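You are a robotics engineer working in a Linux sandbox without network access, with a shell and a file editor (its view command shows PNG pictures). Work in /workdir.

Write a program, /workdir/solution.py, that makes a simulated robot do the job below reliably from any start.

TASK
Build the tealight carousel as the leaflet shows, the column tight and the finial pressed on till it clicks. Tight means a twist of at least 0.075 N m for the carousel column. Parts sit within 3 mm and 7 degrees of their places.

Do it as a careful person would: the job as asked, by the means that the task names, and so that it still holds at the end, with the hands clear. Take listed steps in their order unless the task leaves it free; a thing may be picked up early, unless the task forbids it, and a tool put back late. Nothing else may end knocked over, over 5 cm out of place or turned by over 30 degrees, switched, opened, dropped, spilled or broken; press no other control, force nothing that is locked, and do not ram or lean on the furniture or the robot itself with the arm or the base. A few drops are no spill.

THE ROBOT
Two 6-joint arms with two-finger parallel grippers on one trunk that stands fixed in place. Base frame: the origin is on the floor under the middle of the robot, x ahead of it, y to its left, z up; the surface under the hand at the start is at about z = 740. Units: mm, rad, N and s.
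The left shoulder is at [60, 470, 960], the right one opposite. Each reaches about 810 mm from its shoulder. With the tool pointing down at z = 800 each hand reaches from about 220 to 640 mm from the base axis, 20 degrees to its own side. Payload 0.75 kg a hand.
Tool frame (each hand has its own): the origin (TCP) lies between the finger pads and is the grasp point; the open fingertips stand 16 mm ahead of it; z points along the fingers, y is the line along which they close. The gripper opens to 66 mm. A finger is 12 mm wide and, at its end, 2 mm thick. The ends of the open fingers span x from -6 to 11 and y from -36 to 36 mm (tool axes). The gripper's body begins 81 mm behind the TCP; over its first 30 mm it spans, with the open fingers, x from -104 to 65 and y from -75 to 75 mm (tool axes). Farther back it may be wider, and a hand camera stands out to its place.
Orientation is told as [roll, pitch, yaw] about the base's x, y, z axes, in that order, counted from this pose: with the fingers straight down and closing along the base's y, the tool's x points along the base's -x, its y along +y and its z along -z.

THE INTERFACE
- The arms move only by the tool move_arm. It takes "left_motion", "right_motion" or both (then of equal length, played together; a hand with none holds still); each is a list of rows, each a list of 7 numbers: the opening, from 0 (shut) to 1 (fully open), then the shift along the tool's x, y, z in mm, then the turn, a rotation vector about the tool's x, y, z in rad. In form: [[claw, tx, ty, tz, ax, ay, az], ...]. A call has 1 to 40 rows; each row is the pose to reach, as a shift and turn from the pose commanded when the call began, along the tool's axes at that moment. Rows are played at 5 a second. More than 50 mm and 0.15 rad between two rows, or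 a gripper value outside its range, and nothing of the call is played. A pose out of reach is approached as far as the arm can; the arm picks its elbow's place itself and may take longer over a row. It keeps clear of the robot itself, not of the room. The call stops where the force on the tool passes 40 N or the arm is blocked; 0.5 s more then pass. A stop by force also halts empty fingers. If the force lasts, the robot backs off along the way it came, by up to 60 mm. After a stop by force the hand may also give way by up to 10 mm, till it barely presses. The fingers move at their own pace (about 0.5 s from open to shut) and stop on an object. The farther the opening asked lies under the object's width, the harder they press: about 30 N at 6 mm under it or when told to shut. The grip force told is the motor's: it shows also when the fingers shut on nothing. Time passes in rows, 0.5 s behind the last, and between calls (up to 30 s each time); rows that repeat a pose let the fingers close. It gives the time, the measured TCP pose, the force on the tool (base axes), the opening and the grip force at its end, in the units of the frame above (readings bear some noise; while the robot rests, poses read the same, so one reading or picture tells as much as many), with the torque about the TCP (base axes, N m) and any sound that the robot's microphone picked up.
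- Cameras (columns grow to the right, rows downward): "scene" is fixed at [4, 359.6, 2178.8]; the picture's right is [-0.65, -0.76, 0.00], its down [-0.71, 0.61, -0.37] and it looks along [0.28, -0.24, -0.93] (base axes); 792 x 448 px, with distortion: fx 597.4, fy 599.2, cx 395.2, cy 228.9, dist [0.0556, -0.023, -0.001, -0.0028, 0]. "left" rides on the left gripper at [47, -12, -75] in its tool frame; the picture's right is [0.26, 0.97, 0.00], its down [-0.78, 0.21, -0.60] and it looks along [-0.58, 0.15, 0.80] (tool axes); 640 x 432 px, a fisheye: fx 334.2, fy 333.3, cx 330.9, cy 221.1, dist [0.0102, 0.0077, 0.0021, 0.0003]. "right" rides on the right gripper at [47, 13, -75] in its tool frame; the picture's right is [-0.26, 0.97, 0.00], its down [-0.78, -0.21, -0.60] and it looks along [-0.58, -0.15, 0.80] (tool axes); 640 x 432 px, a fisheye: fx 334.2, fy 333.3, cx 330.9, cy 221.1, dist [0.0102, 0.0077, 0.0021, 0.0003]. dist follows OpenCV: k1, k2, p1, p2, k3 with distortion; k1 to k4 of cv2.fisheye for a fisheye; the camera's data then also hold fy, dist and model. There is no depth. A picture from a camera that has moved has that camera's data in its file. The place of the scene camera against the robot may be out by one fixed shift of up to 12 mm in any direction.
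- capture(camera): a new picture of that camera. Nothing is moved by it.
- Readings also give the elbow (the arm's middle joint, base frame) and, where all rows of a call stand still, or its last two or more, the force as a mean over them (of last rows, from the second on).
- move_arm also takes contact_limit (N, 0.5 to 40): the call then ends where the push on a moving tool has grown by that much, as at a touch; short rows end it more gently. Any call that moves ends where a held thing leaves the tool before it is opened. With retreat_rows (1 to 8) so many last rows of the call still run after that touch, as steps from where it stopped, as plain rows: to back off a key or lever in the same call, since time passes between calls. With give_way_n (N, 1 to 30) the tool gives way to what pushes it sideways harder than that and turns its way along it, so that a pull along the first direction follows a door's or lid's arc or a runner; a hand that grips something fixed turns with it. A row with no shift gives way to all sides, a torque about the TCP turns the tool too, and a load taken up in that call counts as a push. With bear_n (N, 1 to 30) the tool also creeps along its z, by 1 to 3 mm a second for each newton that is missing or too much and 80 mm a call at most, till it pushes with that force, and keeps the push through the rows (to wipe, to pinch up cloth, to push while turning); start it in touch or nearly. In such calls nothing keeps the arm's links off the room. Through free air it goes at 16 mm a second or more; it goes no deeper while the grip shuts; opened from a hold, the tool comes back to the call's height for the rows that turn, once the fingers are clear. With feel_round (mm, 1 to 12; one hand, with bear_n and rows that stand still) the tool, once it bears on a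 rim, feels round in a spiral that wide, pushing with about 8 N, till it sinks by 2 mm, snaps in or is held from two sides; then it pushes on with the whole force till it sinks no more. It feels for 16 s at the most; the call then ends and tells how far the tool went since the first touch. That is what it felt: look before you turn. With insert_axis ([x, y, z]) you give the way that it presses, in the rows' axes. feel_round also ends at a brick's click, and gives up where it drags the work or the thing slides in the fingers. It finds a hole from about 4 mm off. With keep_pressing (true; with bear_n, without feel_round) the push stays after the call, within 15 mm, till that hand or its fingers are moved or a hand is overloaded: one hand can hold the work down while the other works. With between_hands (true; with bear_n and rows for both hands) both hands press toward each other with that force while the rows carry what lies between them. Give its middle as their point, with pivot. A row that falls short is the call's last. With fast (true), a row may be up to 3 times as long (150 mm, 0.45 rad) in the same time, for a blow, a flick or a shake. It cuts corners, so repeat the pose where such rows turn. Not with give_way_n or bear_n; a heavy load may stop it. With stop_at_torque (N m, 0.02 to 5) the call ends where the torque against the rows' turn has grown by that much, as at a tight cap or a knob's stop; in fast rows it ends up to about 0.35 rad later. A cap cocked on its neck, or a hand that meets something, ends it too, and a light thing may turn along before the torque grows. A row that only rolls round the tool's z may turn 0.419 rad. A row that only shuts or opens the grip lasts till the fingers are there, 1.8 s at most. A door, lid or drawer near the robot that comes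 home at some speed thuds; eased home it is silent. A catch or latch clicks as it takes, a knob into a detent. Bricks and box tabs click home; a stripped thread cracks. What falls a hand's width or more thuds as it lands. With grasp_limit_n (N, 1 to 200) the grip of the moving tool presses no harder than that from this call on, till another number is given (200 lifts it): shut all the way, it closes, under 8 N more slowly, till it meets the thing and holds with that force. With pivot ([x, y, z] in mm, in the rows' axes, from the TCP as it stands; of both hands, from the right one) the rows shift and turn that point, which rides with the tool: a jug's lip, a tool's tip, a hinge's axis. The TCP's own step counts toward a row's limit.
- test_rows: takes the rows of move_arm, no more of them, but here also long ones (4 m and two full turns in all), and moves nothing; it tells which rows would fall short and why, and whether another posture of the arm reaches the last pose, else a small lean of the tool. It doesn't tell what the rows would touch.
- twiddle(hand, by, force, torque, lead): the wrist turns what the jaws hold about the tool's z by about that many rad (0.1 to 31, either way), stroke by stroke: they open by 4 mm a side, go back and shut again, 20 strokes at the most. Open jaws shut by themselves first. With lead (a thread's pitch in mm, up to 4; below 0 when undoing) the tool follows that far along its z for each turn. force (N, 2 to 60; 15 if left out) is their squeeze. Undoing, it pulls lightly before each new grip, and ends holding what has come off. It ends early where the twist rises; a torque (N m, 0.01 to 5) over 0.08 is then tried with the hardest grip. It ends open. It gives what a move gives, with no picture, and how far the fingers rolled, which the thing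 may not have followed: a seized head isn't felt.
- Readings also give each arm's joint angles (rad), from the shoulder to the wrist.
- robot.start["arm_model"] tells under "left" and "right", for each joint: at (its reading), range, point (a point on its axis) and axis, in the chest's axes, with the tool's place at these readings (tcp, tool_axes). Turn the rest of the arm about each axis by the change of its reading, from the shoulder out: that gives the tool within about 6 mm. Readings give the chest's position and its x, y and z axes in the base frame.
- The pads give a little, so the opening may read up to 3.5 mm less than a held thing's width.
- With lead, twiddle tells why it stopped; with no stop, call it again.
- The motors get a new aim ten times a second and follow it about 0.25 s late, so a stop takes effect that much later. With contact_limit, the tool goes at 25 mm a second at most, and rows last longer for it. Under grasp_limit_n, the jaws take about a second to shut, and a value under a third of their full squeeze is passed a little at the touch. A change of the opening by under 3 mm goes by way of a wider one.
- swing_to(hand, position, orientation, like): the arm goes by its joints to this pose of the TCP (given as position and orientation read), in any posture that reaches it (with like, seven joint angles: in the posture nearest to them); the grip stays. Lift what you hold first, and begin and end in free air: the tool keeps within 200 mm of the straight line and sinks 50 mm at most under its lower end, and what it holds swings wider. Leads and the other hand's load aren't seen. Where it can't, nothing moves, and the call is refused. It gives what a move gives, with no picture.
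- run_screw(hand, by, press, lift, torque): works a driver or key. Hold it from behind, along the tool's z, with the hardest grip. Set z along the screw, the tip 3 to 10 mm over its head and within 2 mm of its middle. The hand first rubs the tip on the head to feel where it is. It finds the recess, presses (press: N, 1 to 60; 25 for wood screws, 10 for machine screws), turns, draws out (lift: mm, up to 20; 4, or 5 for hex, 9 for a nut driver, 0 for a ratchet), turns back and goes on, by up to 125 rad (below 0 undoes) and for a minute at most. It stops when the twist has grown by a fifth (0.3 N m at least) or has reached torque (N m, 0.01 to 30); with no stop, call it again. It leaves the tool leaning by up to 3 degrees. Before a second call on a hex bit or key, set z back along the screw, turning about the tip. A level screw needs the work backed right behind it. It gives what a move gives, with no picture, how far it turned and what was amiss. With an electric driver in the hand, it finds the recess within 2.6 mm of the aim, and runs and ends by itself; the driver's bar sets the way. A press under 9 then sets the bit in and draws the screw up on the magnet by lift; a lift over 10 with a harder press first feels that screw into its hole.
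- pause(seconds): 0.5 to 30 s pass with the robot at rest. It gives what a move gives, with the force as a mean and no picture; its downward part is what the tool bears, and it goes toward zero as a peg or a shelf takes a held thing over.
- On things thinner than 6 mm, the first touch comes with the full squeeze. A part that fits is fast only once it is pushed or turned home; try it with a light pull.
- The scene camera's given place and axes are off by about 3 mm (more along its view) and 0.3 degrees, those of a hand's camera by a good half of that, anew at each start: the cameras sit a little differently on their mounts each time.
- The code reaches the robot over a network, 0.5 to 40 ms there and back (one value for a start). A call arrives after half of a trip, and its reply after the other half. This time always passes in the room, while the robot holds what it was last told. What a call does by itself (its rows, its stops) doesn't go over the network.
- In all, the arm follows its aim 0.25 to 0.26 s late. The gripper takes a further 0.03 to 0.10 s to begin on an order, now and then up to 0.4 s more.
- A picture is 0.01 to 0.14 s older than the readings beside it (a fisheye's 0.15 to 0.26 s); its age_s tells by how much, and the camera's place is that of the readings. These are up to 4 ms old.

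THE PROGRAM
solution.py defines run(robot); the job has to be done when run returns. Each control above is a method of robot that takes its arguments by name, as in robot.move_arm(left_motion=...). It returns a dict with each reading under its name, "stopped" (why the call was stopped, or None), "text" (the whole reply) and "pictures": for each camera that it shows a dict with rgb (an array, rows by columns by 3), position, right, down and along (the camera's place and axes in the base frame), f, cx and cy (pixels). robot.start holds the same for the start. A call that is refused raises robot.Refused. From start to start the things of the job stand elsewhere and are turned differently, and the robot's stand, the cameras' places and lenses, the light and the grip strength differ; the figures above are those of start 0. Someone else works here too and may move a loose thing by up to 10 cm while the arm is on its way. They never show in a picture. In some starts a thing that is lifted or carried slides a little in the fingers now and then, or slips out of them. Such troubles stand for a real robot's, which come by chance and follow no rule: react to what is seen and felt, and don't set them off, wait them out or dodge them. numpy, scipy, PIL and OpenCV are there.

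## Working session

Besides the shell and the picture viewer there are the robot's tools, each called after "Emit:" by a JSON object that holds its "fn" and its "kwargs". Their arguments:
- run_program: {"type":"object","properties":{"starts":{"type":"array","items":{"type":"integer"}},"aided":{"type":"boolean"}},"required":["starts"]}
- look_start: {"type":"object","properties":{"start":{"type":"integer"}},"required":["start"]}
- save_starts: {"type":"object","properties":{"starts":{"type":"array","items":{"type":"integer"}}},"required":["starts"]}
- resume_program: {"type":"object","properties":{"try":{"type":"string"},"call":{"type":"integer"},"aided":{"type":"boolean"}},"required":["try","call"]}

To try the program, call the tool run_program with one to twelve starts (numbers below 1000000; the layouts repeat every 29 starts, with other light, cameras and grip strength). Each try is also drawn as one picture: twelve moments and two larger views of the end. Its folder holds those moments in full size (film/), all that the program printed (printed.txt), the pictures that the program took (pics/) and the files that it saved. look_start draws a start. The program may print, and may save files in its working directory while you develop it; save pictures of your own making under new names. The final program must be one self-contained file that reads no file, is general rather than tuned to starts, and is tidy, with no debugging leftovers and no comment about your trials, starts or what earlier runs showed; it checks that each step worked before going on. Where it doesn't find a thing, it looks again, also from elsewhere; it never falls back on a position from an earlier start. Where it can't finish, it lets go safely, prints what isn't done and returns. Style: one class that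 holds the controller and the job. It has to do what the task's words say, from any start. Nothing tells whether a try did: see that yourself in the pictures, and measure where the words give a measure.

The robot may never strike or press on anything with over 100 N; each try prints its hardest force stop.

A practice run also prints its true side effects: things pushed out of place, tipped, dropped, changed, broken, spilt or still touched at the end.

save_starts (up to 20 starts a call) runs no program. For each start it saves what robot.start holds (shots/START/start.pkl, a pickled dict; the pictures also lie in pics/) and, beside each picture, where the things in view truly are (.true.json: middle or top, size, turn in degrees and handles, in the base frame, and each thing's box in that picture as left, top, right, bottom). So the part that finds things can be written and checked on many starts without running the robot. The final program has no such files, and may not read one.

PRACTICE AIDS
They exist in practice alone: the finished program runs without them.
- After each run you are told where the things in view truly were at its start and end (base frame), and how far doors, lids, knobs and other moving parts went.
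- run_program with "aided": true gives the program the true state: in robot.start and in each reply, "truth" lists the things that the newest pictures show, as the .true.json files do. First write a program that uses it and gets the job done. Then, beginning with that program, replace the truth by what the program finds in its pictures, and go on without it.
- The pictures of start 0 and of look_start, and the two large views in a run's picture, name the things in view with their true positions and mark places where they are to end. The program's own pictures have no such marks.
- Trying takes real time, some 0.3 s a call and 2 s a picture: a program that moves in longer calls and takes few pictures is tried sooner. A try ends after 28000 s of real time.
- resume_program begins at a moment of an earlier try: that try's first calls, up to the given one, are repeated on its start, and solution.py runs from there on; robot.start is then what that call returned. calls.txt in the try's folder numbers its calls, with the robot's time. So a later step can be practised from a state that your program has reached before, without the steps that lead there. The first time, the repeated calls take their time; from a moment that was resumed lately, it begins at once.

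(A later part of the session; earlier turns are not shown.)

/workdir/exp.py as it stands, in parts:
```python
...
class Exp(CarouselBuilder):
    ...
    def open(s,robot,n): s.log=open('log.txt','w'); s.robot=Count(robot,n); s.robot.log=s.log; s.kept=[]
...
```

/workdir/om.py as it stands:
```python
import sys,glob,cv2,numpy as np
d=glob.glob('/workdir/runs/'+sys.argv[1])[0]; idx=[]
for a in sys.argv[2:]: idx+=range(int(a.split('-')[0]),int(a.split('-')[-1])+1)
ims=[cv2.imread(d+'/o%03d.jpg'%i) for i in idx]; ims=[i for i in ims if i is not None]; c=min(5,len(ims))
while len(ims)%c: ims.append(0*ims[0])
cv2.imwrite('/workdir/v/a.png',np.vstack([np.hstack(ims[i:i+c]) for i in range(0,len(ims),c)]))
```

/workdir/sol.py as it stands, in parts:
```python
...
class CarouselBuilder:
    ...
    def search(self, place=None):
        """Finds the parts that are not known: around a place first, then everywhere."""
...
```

Emit:
{"fn": "run_program", "kwargs": {"starts": [82,83,84,85,86,87]}}

```text
start 82: the program ran to its end; ended at 1334 s after 840 calls; force stops 0; side effects: none; picture: runs/040_start82/film.png
truly, at the start (base frame, mm): beeswax tealight middle [343.0, -179.0, 756.0], turned 93.0 degrees; beeswax tealight middle [562.0, 152.0, 756.0], turned 82.0 degrees; beeswax tealight middle [374.0, -35.0, 756.0], turned -70.0 degrees; beeswax tealight middle [655.0, -189.0, 756.0], turned -178.0 degrees; carousel base middle [534.0, 0.0, 764.0], turned -90.0 degrees; green deck middle [467.0, 458.0, 753.0], turned 119.0 degrees; wooden tulip middle [715.0, -345.0, 759.0], turned 81.0 degrees; wooden tulip middle [699.0, -313.0, 759.0], turned -84.0 degrees; wooden tulip middle [540.0, -432.0, 759.0], turned 22.0 degrees; vane hub middle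 [547.0, -177.0, 758.0], turned 167.0 degrees; card vane middle [372.0, 204.0, 762.0], turned -94.0 degrees; card vane middle [604.0, 406.0, 751.0], turned -97.0 degrees; card vane middle [560.0, 277.0, 762.0], turned 52.0 degrees; card vane middle [455.0, -195.0, 769.0], turned 0.0 degrees; card vane middle [582.0, -320.0, 762.0], turned -88.0 degrees; card vane middle [362.0, -315.0, 761.0], turned -29.0 degrees
truly, at the end (base frame, mm): beeswax tealight middle [359.0, -34.0, 778.0], turned 34.0 degrees; beeswax tealight middle [454.0, 49.0, 778.0], turned 9.0 degrees; beeswax tealight middle [448.0, -40.0, 778.0], turned -100.0 degrees; beeswax tealight middle [365.0, 56.0, 778.0], turned -169.0 degrees; carousel base middle [406.0, 8.0, 764.0], turned -95.0 degrees; green deck middle [407.0, 8.0, 827.0], turned 37.0 degrees; wooden tulip middle [429.0, 25.0, 837.0], turned 112.0 degrees; wooden tulip middle [382.0, 19.0, 837.0], turned -81.0 degrees; wooden tulip middle [410.0, -19.0, 837.0], turned 68.0 degrees; vane hub middle [406.0, 8.0, 870.0], turned -179.0 degrees; card vane middle [376.0, 59.0, 881.0], turned 121.0 degrees; card vane middle [466.0, 9.0, 881.0], turned 1.0 degrees; card vane middle [435.0, 60.0, 881.0], turned 61.0 degrees; card vane middle [377.0, -44.0, 881.0], turned -119.0 degrees; card vane middle [437.0, -44.0, 881.0], turned -59.0 degrees; card vane middle [346.0, 7.0, 881.0], turned -179.0 degrees
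The carousel is built.
end 840 1334s cpu 148 {'base': 1, 'tealight': 4, 'column': 1, 'deck': 1, 'tulip': 3, 'hub': 1, 'vane': 6, 'finial': 1}

start 83: the program ran to its end; ended at 1298 s after 827 calls; force stops 0; side effects: none; picture: runs/040_start83/film.png
truly, at the start (base frame, mm): beeswax tealight middle [309.0, -107.0, 756.0], turned 18.0 degrees; beeswax tealight middle [343.0, 107.0, 756.0], turned 9.0 degrees; beeswax tealight middle [315.0, -1.0, 756.0], turned 80.0 degrees; beeswax tealight middle [510.0, -280.0, 756.0], turned 176.0 degrees; carousel base middle [484.0, 0.0, 764.0], turned -90.0 degrees; green deck middle [487.0, 246.0, 761.0], turned 159.0 degrees; wooden tulip middle [335.0, -330.0, 767.0], turned 118.0 degrees; wooden tulip middle [620.0, -23.0, 767.0], turned -31.0 degrees; wooden tulip middle [640.0, -265.0, 759.0], turned -175.0 degrees; vane hub middle [491.0, -364.0, 758.0], turned -167.0 degrees; card vane middle [424.0, 398.0, 751.0], turned 144.0 degrees; card vane middle [307.0, 191.0, 760.0], turned 8.0 degrees; card vane middle [478.0, 129.0, 762.0], turned 177.0 degrees; card vane middle [290.0, -213.0, 753.0], turned -124.0 degrees; card vane middle [453.0, -192.0, 762.0], turned 68.0 degrees; card vane middle [629.0, -389.0, 751.0], turned -79.0 degrees
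truly, at the end (base frame, mm): beeswax tealight middle [329.0, -54.0, 778.0], turned 21.0 degrees; beeswax tealight middle [334.0, 35.0, 778.0], turned -23.0 degrees; beeswax tealight middle [424.0, 30.0, 778.0], turned 89.0 degrees; beeswax tealight middle [419.0, -59.0, 778.0], turned 86.0 degrees; carousel base middle [376.0, -12.0, 764.0], turned -94.0 degrees; green deck middle [376.0, -12.0, 827.0], turned 22.0 degrees; wooden tulip middle [372.0, -38.0, 837.0], turned -180.0 degrees; wooden tulip middle [400.0, -1.0, 837.0], turned -54.0 degrees; vane hub middle [376.0, -12.0, 870.0], turned -60.0 degrees; card vane middle [316.0, -12.0, 881.0], turned -180.0 degrees; card vane middle [406.0, 40.0, 881.0], turned 60.0 degrees; card vane middle [346.0, 40.0, 881.0], turned 120.0 degrees; card vane middle [347.0, -64.0, 881.0], turned -119.0 degrees; card vane middle [406.0, -63.0, 881.0], turned -59.0 degrees; card vane middle [436.0, -11.0, 881.0], turned 0.0 degrees; carousel column middle [376.0, -12.0, 830.0], turned -146.0 degrees
The carousel is built.
end 827 1298s cpu 155 {'base': 1, 'tealight': 4, 'column': 1, 'deck': 1, 'tulip': 3, 'hub': 1, 'vane': 6, 'finial': 1}

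start 84: the program ran to its end; ended at 1245 s after 809 calls; force stops 0; side effects: none; picture: runs/040_start84/film.png
truly, at the start (base frame, mm): beeswax tealight middle [496.0, -185.0, 756.0], turned -17.0 degrees; beeswax tealight middle [363.0, -79.0, 756.0], turned -89.0 degrees; beeswax tealight middle [319.0, 209.0, 754.0], turned -61.0 degrees; beeswax tealight middle [368.0, -378.0, 756.0], turned 96.0 degrees; carousel base middle [534.0, -50.0, 764.0], turned -90.0 degrees; green deck middle [683.0, 316.0, 760.0], turned -22.0 degrees; wooden tulip middle [703.0, -405.0, 759.0], turned -77.0 degrees; wooden tulip middle [607.0, -478.0, 759.0], turned 161.0 degrees; wooden tulip middle [598.0, -445.0, 759.0], turned 143.0 degrees; vane hub middle [553.0, -342.0, 758.0], turned -39.0 degrees; card vane middle [430.0, 339.0, 752.0], turned -170.0 degrees; card vane middle [421.0, 93.0, 762.0], turned 4.0 degrees; card vane middle [577.0, 392.0, 747.0], turned 61.0 degrees; card vane middle [604.0, -227.0, 762.0], turned 124.0 degrees; card vane middle [350.0, -270.0, 762.0], turned 74.0 degrees; card vane middle [470.0, -369.0, 762.0], turned -95.0 degrees
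truly, at the end (base frame, mm): beeswax tealight middle [452.0, -47.0, 778.0], turned -10.0 degrees; beeswax tealight middle [361.0, -39.0, 778.0], turned -114.0 degrees; beeswax tealight middle [370.0, 51.0, 778.0], turned -64.0 degrees; beeswax tealight middle [460.0, 43.0, 778.0], turned 171.0 degrees; carousel base middle [411.0, 2.0, 764.0], turned -96.0 degrees; green deck middle [411.0, 2.0, 827.0], turned -113.0 degrees; wooden tulip middle [394.0, 23.0, 837.0], turned -178.0 degrees; wooden tulip middle [400.0, -23.0, 837.0], turned -131.0 degrees; vane hub middle [411.0, 2.0, 870.0], turned -36.0 degrees; card vane middle [362.0, 37.0, 881.0], turned 144.0 degrees; card vane middle [459.0, -33.0, 881.0], turned -36.0 degrees; card vane middle [417.0, 61.0, 881.0], turned 84.0 degrees; card vane middle [356.0, -22.0, 881.0], turned -156.0 degrees; card vane middle [405.0, -58.0, 881.0], turned -96.0 degrees; card vane middle [465.0, 26.0, 881.0], turned 24.0 degrees; carousel column middle [411.0, 2.0, 830.0], turned -106.0 degrees
The carousel is built.
end 809 1244s cpu 143 {'base': 1, 'tealight': 4, 'column': 1, 'deck': 1, 'tulip': 3, 'hub': 1, 'vane': 6, 'finial': 1}

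start 85: the program ran to its end; ended at 1256 s after 810 calls; force stops 0; side effects: none; picture: runs/040_start85/film.png
truly, at the start (base frame, mm): beeswax tealight middle [284.0, 127.0, 756.0], turned 175.0 degrees; beeswax tealight middle [330.0, -27.0, 756.0], turned 123.0 degrees; beeswax tealight middle [311.0, -357.0, 756.0], turned -16.0 degrees; beeswax tealight middle [347.0, 80.0, 756.0], turned 157.0 degrees; carousel base middle [484.0, 0.0, 764.0], turned -90.0 degrees; green deck middle [468.0, 221.0, 761.0], turned 10.0 degrees; wooden tulip middle [667.0, -237.0, 759.0], turned 82.0 degrees; wooden tulip middle [617.0, -18.0, 767.0], turned 166.0 degrees; wooden tulip middle [519.0, -298.0, 767.0], turned -108.0 degrees; vane hub middle [598.0, -192.0, 758.0], turned -179.0 degrees; card vane middle [421.0, 410.0, 748.0], turned -2.0 degrees; card vane middle [556.0, 399.0, 751.0], turned -92.0 degrees; card vane middle [302.0, 286.0, 752.0], turned -6.0 degrees; card vane middle [286.0, -264.0, 758.0], turned 85.0 degrees; card vane middle [473.0, -137.0, 762.0], turned -35.0 degrees; card vane middle [433.0, -393.0, 751.0], turned -58.0 degrees
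truly, at the end (base frame, mm): beeswax tealight middle [424.0, 26.0, 778.0], turned -103.0 degrees; beeswax tealight middle [322.0, -51.0, 778.0], turned 103.0 degrees; beeswax tealight middle [411.0, -63.0, 778.0], turned -107.0 degrees; beeswax tealight middle [335.0, 38.0, 778.0], turned 116.0 degrees; carousel base middle [373.0, -13.0, 764.0], turned -98.0 degrees; green deck middle [372.0, -12.0, 827.0], turned -3.0 degrees; wooden tulip middle [360.0, 12.0, 837.0], turned 19.0 degrees; wooden tulip middle [358.0, -35.0, 837.0], turned -58.0 degrees; vane hub middle [372.0, -13.0, 870.0], turned -157.0 degrees; card vane middle [324.0, 23.0, 881.0], turned 143.0 degrees; card vane middle [427.0, 11.0, 881.0], turned 23.0 degrees; card vane middle [379.0, 47.0, 881.0], turned 83.0 degrees; card vane middle [420.0, -48.0, 881.0], turned -37.0 degrees; card vane middle [317.0, -36.0, 881.0], turned -157.0 degrees; card vane middle [366.0, -72.0, 881.0], turned -97.0 degrees; carousel column middle [373.0, -13.0, 830.0], turned -152.0 degrees
The carousel is built.
end 810 1256s cpu 134 {'base': 1, 'tealight': 4, 'column': 1, 'deck': 1, 'tulip': 3, 'hub': 1, 'vane': 6, 'finial': 1}

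start 86: the program ran to its end; ended at 1117 s after 734 calls; force stops 0; side effects: none; picture: runs/040_start86/film.png
truly, at the start (base frame, mm): beeswax tealight middle [603.0, -110.0, 756.0], turned -48.0 degrees; beeswax tealight middle [273.0, -99.0, 755.0], turned -141.0 degrees; beeswax tealight middle [280.0, -281.0, 756.0], turned -55.0 degrees; beeswax tealight middle [295.0, -196.0, 756.0], turned -125.0 degrees; carousel base middle [465.0, -86.0, 764.0], turned -6.0 degrees; green deck middle [557.0, 313.0, 758.0], turned -62.0 degrees; wooden tulip middle [318.0, -436.0, 767.0], turned 178.0 degrees; wooden tulip middle [638.0, -443.0, 759.0], turned 73.0 degrees; wooden tulip middle [412.0, -470.0, 767.0], turned 164.0 degrees; vane hub middle [483.0, -494.0, 757.0], turned -57.0 degrees; card vane middle [524.0, 144.0, 762.0], turned 155.0 degrees; card vane middle [430.0, 234.0, 762.0], turned 90.0 degrees; card vane middle [287.0, 148.0, 752.0], turned -74.0 degrees; card vane middle [533.0, -340.0, 757.0], turned -153.0 degrees; card vane middle [405.0, -355.0, 769.0], turned 0.0 degrees; card vane middle [405.0, -415.0, 769.0], turned 0.0 degrees
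truly, at the end (base frame, mm): beeswax tealight middle [420.0, 12.0, 778.0], turned -28.0 degrees; beeswax tealight middle [330.0, 26.0, 778.0], turned 142.0 degrees; beeswax tealight middle [406.0, -78.0, 778.0], turned -113.0 degrees; beeswax tealight middle [316.0, -64.0, 778.0], turned -98.0 degrees; carousel base middle [368.0, -26.0, 764.0], turned -9.0 degrees; green deck middle [367.0, -26.0, 827.0], turned -94.0 degrees; wooden tulip middle [392.0, -14.0, 837.0], turned -53.0 degrees; wooden tulip middle [345.0, -11.0, 837.0], turned 44.0 degrees; wooden tulip middle [365.0, -54.0, 837.0], turned -29.0 degrees; vane hub middle [368.0, -26.0, 870.0], turned 93.0 degrees; card vane middle [364.0, 34.0, 881.0], turned 93.0 degrees; card vane middle [421.0, -53.0, 881.0], turned -27.0 degrees; card vane middle [314.0, 1.0, 881.0], turned 153.0 degrees; card vane middle [318.0, -59.0, 881.0], turned -147.0 degrees; card vane middle [418.0, 7.0, 881.0], turned 33.0 degrees; card vane middle [371.0, -86.0, 881.0], turned -87.0 degrees
The carousel is built.
end 734 1117s cpu 119 {'base': 1, 'tealight': 4, 'column': 1, 'deck': 1, 'tulip': 3, 'hub': 1, 'vane': 6, 'finial': 1}

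start 87: the program ran to its end; ended at 1198 s after 782 calls; force stops 0; side effects: none; picture: runs/040_start87/film.png
truly, at the start (base frame, mm): beeswax tealight middle [293.0, 33.0, 756.0], turned 152.0 degrees; beeswax tealight middle [282.0, 170.0, 756.0], turned 135.0 degrees; beeswax tealight middle [322.0, -122.0, 756.0], turned -161.0 degrees; beeswax tealight middle [315.0, -302.0, 756.0], turned -165.0 degrees; carousel base middle [509.0, -19.0, 764.0], turned 175.0 degrees; green deck middle [293.0, 264.0, 761.0], turned -4.0 degrees; wooden tulip middle [527.0, -213.0, 767.0], turned -109.0 degrees; wooden tulip middle [299.0, -246.0, 767.0], turned 76.0 degrees; wooden tulip middle [312.0, -192.0, 767.0], turned -148.0 degrees; vane hub middle [564.0, -160.0, 758.0], turned -90.0 degrees; card vane middle [370.0, 420.0, 747.0], turned 138.0 degrees; card vane middle [405.0, 255.0, 769.0], turned 0.0 degrees; card vane middle [542.0, 413.0, 754.0], turned -13.0 degrees; card vane middle [456.0, -175.0, 762.0], turned -95.0 degrees; card vane middle [645.0, -360.0, 758.0], turned -86.0 degrees; card vane middle [517.0, -369.0, 752.0], turned -67.0 degrees
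truly, at the end (base frame, mm): beeswax tealight middle [326.0, 57.0, 778.0], turned 174.0 degrees; beeswax tealight middle [414.0, 37.0, 778.0], turned -136.0 degrees; beeswax tealight middle [306.0, -31.0, 778.0], turned -162.0 degrees; beeswax tealight middle [394.0, -50.0, 778.0], turned -45.0 degrees; carousel base middle [360.0, 3.0, 764.0], turned 167.0 degrees; green deck middle [360.0, 3.0, 827.0], turned -150.0 degrees; wooden tulip middle [383.0, -11.0, 837.0], turned 4.0 degrees; wooden tulip middle [360.0, 30.0, 837.0], turned 28.0 degrees; wooden tulip middle [336.0, -10.0, 837.0], turned 100.0 degrees; vane hub middle [360.0, 3.0, 870.0], turned -125.0 degrees; card vane middle [335.0, 57.0, 881.0], turned 115.0 degrees; card vane middle [394.0, 52.0, 881.0], turned 55.0 degrees; card vane middle [419.0, -2.0, 881.0], turned -5.0 degrees; card vane middle [325.0, -46.0, 881.0], turned -125.0 degrees; card vane middle [385.0, -51.0, 881.0], turned -65.0 degrees; card vane middle [300.0, 8.0, 881.0], turned 175.0 degrees
The carousel is built.
end 782 1198s cpu 135 {'base': 1, 'tealight': 4, 'column': 1, 'deck': 1, 'tulip': 3, 'hub': 1, 'vane': 6, 'finial': 1}
```

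```bash
cd /workdir && for d in runs/040_*; do echo == $d; grep "TROUBLE\|SIDE\|screw\|stopped\|heard\|turned hub" $d/log.txt | cut -c1-150; done
```

```text
== runs/040_start82
328/506s   screw 0.46 q6 -1.87 [-4.2  4.7  3.4]
657/1025s   turned hub -3
   !! 825 move_arm {'heard': 'snap'}
== runs/040_start83
305/463s   screw 0.38 q6 2.19 [0.3 0.  2.3]
472/697s TROUBLE Trouble('the hub is no longer there')
647/984s   turned hub 6
690/1068s TROUBLE Trouble('the vane is no longer there')
   !! 811 move_arm {'heard': 'snap'}
== runs/040_start84
336/515s   screw 0.36 q6 -1.90 [-1.1 -0.7  3.3]
571/830s   turned hub 3
   !! 795 move_arm {'heard': 'snap'}
== runs/040_start85
340/518s   screw 0.35 q6 -1.69 [-1.2  2.2  2.4]
708/1075s   turned hub 4
   !! 796 move_arm {'heard': 'snap'}
== runs/040_start86
283/413s   screw 0.32999999999999996 q6 2.26 [1.  1.1 5.4]
294/439s TROUBLE Trouble('the deck is no longer there')
   !! 718 move_arm {'heard': 'snap'}
== runs/040_start87
66/153s TROUBLE Trouble('the base is no longer there')
335/514s   screw 0.18999999999999997 q6 -1.66 [-4.6  9.3  1.4]
608/903s   turned hub -4
747/1132s   turned hub -3
   !! 768 move_arm {'heard': 'snap'}
```

```bash
cd /workdir && grep -h "TROUBLE" runs/03[2-9]*/log.txt runs/04*/log.txt | sed 's/.*TROUBLE//' | sort | uniq -c | sort -rn; grep -h "grip NO\|see [a-z]* NO" runs/03[89]*/log.txt runs/04*/log.txt | grep -v "see deck NO\|see hub NO" | cut -c1-130; awk 'length>110' sol.py | wc -l;  awk 'length>120' sol.py | wc -l; python3 om.py 039_start76 44-45
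```

```text
     24  Trouble('no vane can be grasped')
     20  Trouble('there is no room for the vane')
     17  Trouble('the way is blocked')
     17  Trouble('the hub does not show')
     10  Trouble('no tulip can be grasped')
     10  Trouble('no deck can be grasped')
      9  Trouble('the carousel has been moved')
      5  Trouble('the vane does not go in')
      4  Trouble('the vane is not fully in')
      4  Trouble('the vane is no longer there')
      4  Trouble('the fingers do not get round the column')
      4  Trouble('the base is no longer there')
      4  Trouble('the arm was stopped on its way')
      2  Trouble('the vane has shifted in the fingers')
      2  Trouble('the tealight is no longer there')
      2  Trouble('the finial is no longer there')
      1  Trouble('the vane has moved')
      1  Trouble('the vane cannot be fitted as it is held')
      1  Trouble('the tulip is not in its place')
      1  Trouble('the tulip has shifted in the fingers')
      1  Trouble('the hub is no longer there')
      1  Trouble('the fingers missed the vane')
      1  Trouble('the fingers do not get round the vane')
      1  Trouble('the deck is no longer there')
      1  Trouble('the deck has shifted in the fingers')
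      1  Trouble('the column has shifted in the fingers')
      1  Trouble('the column does not go in')
41/110s   see tealight NO [ 3.   0.5  0.  -0.   0.   0.1] t0.00 a0.08 s0.00 n104 [o1]
839/1258s   see vane NO [-0.1  0.2  0.5  0.1 -1.4 -0.8] t0.35 a0.72 s0.18 n156 [o185]
61/152s   see base NO [-2.9  0.9 -0.   0.   0.  -2.8] t0.00 a0.14 s0.00 n194 [o3]
529/796s   see vane NO [-1.1 -0.8 -1.1  1.2  2.   1.1] t0.32 a0.23 s0.46 n159 [o110]
309/462s   grip NO [0. 0. 0. 0. 0. 0.] t0.00 a0.95 s0.00 n206 w23.8 3 [o45]
213/382s   see tealight NO [ 2.  -3.   0.   0.   0.   0.3] t0.00 a0.20 s0.00 n102 [o32]
812/1309s   see finial NO [ 4.  -1.4 -0.   0.  -0.   0. ] t0.00 a0.40 s0.00 n52 [o188]
686/1062s   see vane NO [-1.1  2.7  0.   0.3 -0.9 -3.6] t0.27 a0.24 s0.31 n217 [o157]
59/133s   see base NO [ 2.5 -0.3  0.  -0.  -0.   0.7] t0.00 a0.11 s0.00 n200 [o3]
75
16
```

View /workdir/v/a.png

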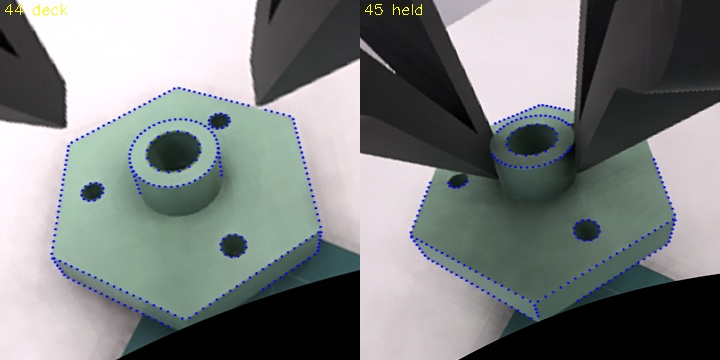

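```bash
cd /workdir && grep -l "slipped\|left the\|leaves" runs/*/log.txt; grep -h "stopped'" runs/0[2-4]*/log.txt | sed 's/.*stopped.: //' | cut -c1-110 | sed 's/[0-9]\+/N/g' | sort | uniq -c; grep -h "heard" runs/0[2-4]*/log.txt | sed "s/.*heard.: //" | cut -c1-20 | sort | uniq -c;  grep "  grip  " runs/03[5-9]*/log.txt runs/04*/log.txt | python3 -c "
import sys,re
for l in sys.stdin:
    m=re.search(r'\[([^\]]*)\]',l); x=[float(a) for a in m.group(1).split()]
    if sum(a*a for a in x[:3])**.5>3.5: print(l.strip()[5:140])
"
```

```text
runs/035_start37/log.txt
      1 'stopped in row N (left hand): the force on the tool passed its limit at N N (the readings are from after th
      1 'stopped in row N (left hand): the held thing left the tool; the commanded pose is now the measured one', 'sto
      1 'stopped in row N (right hand): the force on the tool passed its limit at N N (the readings are from after th
      1 'stopped in row N (right hand): the held thing left the tool; the commanded pose is now the measured one', 'st
      1 N/Ns ['stopped', 'text', 'taken', 'pictures']
      1 'snap', 'stops so fa
     28 'snap'}
035_start37/log.txt:202/322s   grip  [-1.4  0.9  5.1 -0.7 -2.5  0.3] t0.46 a0.32 s0.68 n156 w12.4 3 [o39]
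035_start50/log.txt:473/698s   grip  [-3.8  0.8  3.4 -0.9 -2.8  0.9] t0.65 a0.47 s0.93 n246 w53.3 3 [o92]
035_start50/log.txt:475/703s   grip  [ 1.4 -0.7 -3.5  0.7  1.9 -1. ] t0.94 a0.97 s0.95 n246 w53.3 1 [o93]
036_start37/log.txt:491/720s   grip  [ 1.1 -0.   4.5 -0.1 -0.   0. ] t0.95 a0.98 s0.96 n247 w52.5 1 [o96]
036_start40/log.txt:127/238s   grip  [-2.2 -0.3  3.2  0.1 -1.6 -0.1] t0.70 a0.71 s0.76 n79 w36.4 12 [o12]
036_start63/log.txt:581/878s   grip  [ 0.  -0.3 18.1  0.2 -1.1 -0.1] t0.55 a0.64 s0.56 n46 w5.7 15 [o108]
036_start64/log.txt:545/809s   grip  [-2.8 -0.1  9.9  0.2 -0.9 -0.1] t0.46 a0.52 s0.48 n52 w5.6 15 [o110]
038_start70/log.txt:471/709s   grip  [ 0.9 -0.   4.7  0.3  0.1 -0.1] t0.94 a0.96 s0.96 n249 w52.8 6 [o93]
038_start73/log.txt:122/250s   grip  [-2.  -0.5  3.4  0.4 -1.5  0. ] t0.70 a0.77 s0.71 n80 w36.1 4 [o16]
038_start73/log.txt:622/962s   grip  [-2.9 -0.2  9.9  0.2 -1.2  0. ] t0.49 a0.59 s0.49 n39 w5.4 8 [o139]
039_start75/log.txt:69/161s   grip  [-2.   0.3  2.9  0.   0.2  0. ] t0.68 a0.78 s0.65 n81 w36.3 4 [o5]
039_start76/log.txt:579/865s   grip  [-1.5  0.4  5.4 -0.4 -0.9  0.1] t0.53 a0.67 s0.50 n46 w5.8 6 [o130]
039_start80/log.txt:478/702s   grip  [ 3.4 -0.   7.3 -0.1 -0.7  0. ] t0.95 a0.98 s0.95 n248 w52.9 6 [o91]
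039_start81/log.txt:147/242s   grip  [ 0.1  0.   3.9 -0.2  2.9 -0. ] t0.79 a0.88 s0.78 n83 w36.1 1 [o23]
040_start82/log.txt:538/815s   grip  [-3.1 -0.   4.9  0.2 -2.6  0.2] t0.54 a0.77 s0.48 n30 w5.7 7 [o103]
040_start85/log.txt:73/149s   grip  [-2.4 -0.3  2.6 -0.1 -0.  -0. ] t0.71 a0.76 s0.73 n80 w36.2 4 [o4]
040_start85/log.txt:138/245s   grip  [ 0.6  0.1  4.6 -0.   1.4 -0. ] t0.69 a0.85 s0.62 n81 w36.0 1 [o18]
```

```bash
cd /workdir && for f in $(grep -l "held thing left" runs/*/log.txt); do echo == $f; grep -B4 -A14 "held thing left" $f | grep -v "settle\|stops so far': '., the hardest at .. N'}$" | cut -c1-170; tail -3 $f | cut -c1-150; done
```

```text
== runs/035_start37/log.txt
393/585s   at [-0.3  0.5  0.4 -0.2  0.  -0.2]
396/587s   grip  [-0.7  0.2  0.2 -0.3 -0.4  0.1] t0.88 a0.93 s0.85 n210 w23.7 1 [o65]
   !! 397 move_arm {'stopped': 'stopped in row 9 (left hand): the held thing left the tool; the commanded pose is now the measured one', 'stopped in row 9 (left hand)': '
397/590s TROUBLE Trouble('the arm was stopped on its way')
402/600s  find deck 2 0.90 [486. 183. 748.] [-0.  0. 96.] [o66]
402/600s PICK deck left lean -24 w25 cost 2.1 open 39 [486. 183. 748.] roll -0 
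404/603s   see deck  [ 0.1  0.1 -0.  -0.   0.  -0. ] t0.89 a0.93 s0.87 n321 [o67]
410/611s   at [ 0.8 -0.   0.9 -0.5 -0.3  0.1]
413/614s   grip  [-0.4  0.1  0.1 -0.3 -0.1  0. ] t0.88 a0.94 s0.86 n207 w22.5 1 [o68]
415/617s   grip  [ 0.9 -0.8  0.9  1.   0.3 -0.2] t0.53 a0.31 s0.95 n228 w22.1 3 [o69]
415/617s   see base  [-0.  -0.   0.   0.   0.   4.4] t0.79 a0.97 s0.82 n29 [o70]
424/627s   grip  [ 0.1 -0.1  0.1  0.1  0.2  0. ] t0.51 a0.30 s0.92 n219 w22.1 3 [o71]
424/627s   see base  [-0.1  0.4 -0.   0.  -0.  -1.1] t0.77 a0.84 s0.83 n47 [o72]
--
628/884s   at [-0.8  0.3 -0.7 -0.1 -1.2 -0. ]
631/886s   grip  [-0.1 -0.1  0.8  0.2 -0.1  0.3] t0.93 a0.94 s0.95 n243 w52.6 1 [o120]
   !! 632 move_arm {'stopped': 'stopped in row 7 (right hand): the held thing left the tool; the commanded pose is now the measured one', 'stopped in row 7 (right hand)':
632/889s TROUBLE Trouble('the arm was stopped on its way')
638/898s  find hub 2 0.93 [ 507. -282.  748.] [-0.  0. 37.] [o121]
638/898s PICK hub right lean -24 w54 cost 2.8 open 66 [ 507. -282.  748.] roll -0 
640/903s   see hub  [-0.   0.2 -0.  -0.   0.   0. ] t0.96 a0.98 s0.96 n257 [o122]
649/913s   at [ 0.2  0.4  0.3 -0.  -0.1 -0.1]
652/917s   grip  [-0.2 -0.1  0.5 -0.  -0.2 -0. ] t0.94 a0.94 s0.96 n243 w53.2 1 [o123]
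654/922s   grip  [ 1.  -0.   2.3  0.1 -0.1  0.1] t0.94 a0.95 s0.96 n245 w53.2 1 [o124]
654/922s   see base  [0.1 0.2 0.  0.  0.  1.5] t0.89 a1.00 s0.94 n45 [o125]
658/926s   grip  [-0. -0.  0.  0. -0. -0.] t0.94 a0.94 s0.96 n245 w53.2 1 [o126]
658/926s   see base  [ 0.  -0.1  0.   0.   0.   0.5] t0.89 a1.00 s0.92 n48 [o127]
667/936s   pressed left 0.4 29.5(2.1;-1) 29.1(0.4;1) 26.1(0.7;-0) 18.4(0.5;0) 8.8(0.4;-1) 0.9(0.2;-1) 0.5(0.2;1) 0.4(0.2;3) 0.4(0.2;5)
1073/1702s TROUBLE Trouble('the hub does not show')
1073/1702s  lay down
1084/1728s  find vane 2 0.88 [ 477. -119.  762.] [ -33.   12. -150.] [o225]
```

```bash
cd /workdir && python3 -m pyflakes sol.py 2>&1 | head -3; python3 - <<'E'
import ast,re
src=open('/workdir/sol.py').read(); t=ast.parse(src)
names=[]
for n in t.body:
    if isinstance(n,ast.Assign):
        for x in ast.walk(n.targets[0]):
            if isinstance(x,ast.Name): names.append(x.id)
    elif isinstance(n,ast.FunctionDef): names.append(n.name)
    elif isinstance(n,ast.ClassDef): names+=[m.name for m in n.body if isinstance(m,ast.FunctionDef)]
print([n for n in names if len(re.findall(r'\b'+n+r'\b',src))<2])
for f in ast.walk(t):
    if isinstance(f,ast.FunctionDef):
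        st={x.id for x in ast.walk(f) if isinstance(x,ast.Name) and isinstance(x.ctx,ast.Store)}|{a.arg for a in f.args.args}
        ld={x.id for x in ast.walk(f) if isinstance(x,ast.Name) and isinstance(x.ctx,ast.Load)}
        u=st-ld-{'_','self'}
        if u: print(f.name,u)
print([f.name for f in ast.walk(t) if isinstance(f,ast.FunctionDef) and not ast.get_docstring(f)])
E
grep -n '.\{116,\}' src/*.py | cut -d: -f1,2 | tr '\n' ' '
```

```text
python3.13: No module named pyflakes
['STUD_TOP', '__init__', 'run']
tighten {'base'}
['unit', 'rot_x', 'rot_y', 'rot_z', 'turn_by', 'turn_of', 'frame', 'shift', 'carry', 'nudged', 'is_level', 'yaw_of', 'wrap', 'axes_from', 'arm_pose', 'make_view', 'mat_pixels', 'ring', 'box', 'sample', 'prism', 'square_hole', 'orientations', 'turns', 'lying', 'near', 'run', '__init__', 'move', 'lever', 'set_claw', 'parts', 'missing', 'riders', 'pose_of', 'park', 'open_hand', 'note', 'see_rotors', 'merit', 'fitted', 'better', 'room_at', 'exits', 'gap', 'tool', 'come_to', 'miss']
src/b1_shapes.py:74 src/b2_parts.py:44 src/b2_parts.py:53 src/b3x_colour.py:47 src/b3x_colour.py:49 src/b3x_colour.py:64 src/b3x_colour.py:90 src/b4_reach.py:15 src/b4_reach.py:60 src/c_ctrl.py:10 src/c_ctrl.py:124 src/c_ctrl.py:218 src/c_ctrl.py:227 src/c_ctrl.py:240 src/c_ctrl.py:243 src/cf_find.py:13 src/cf_find.py:20 src/cf_find.py:212 src/cf_find.py:276 src/cf_find.py:278 src/d_plan.py:59 src/d_plan.py:66 src/d_plan.py:118 src/d_plan.py:119 src/d_plan.py:181 src/d_plan.py:189 src/d_plan.py:264 src/d_plan.py:307 src/e_hand.py:129 src/f_job.py:15 src/f_job.py:48 src/f_job.py:96 src/f_job.py:214 src/f_job.py:217 
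```

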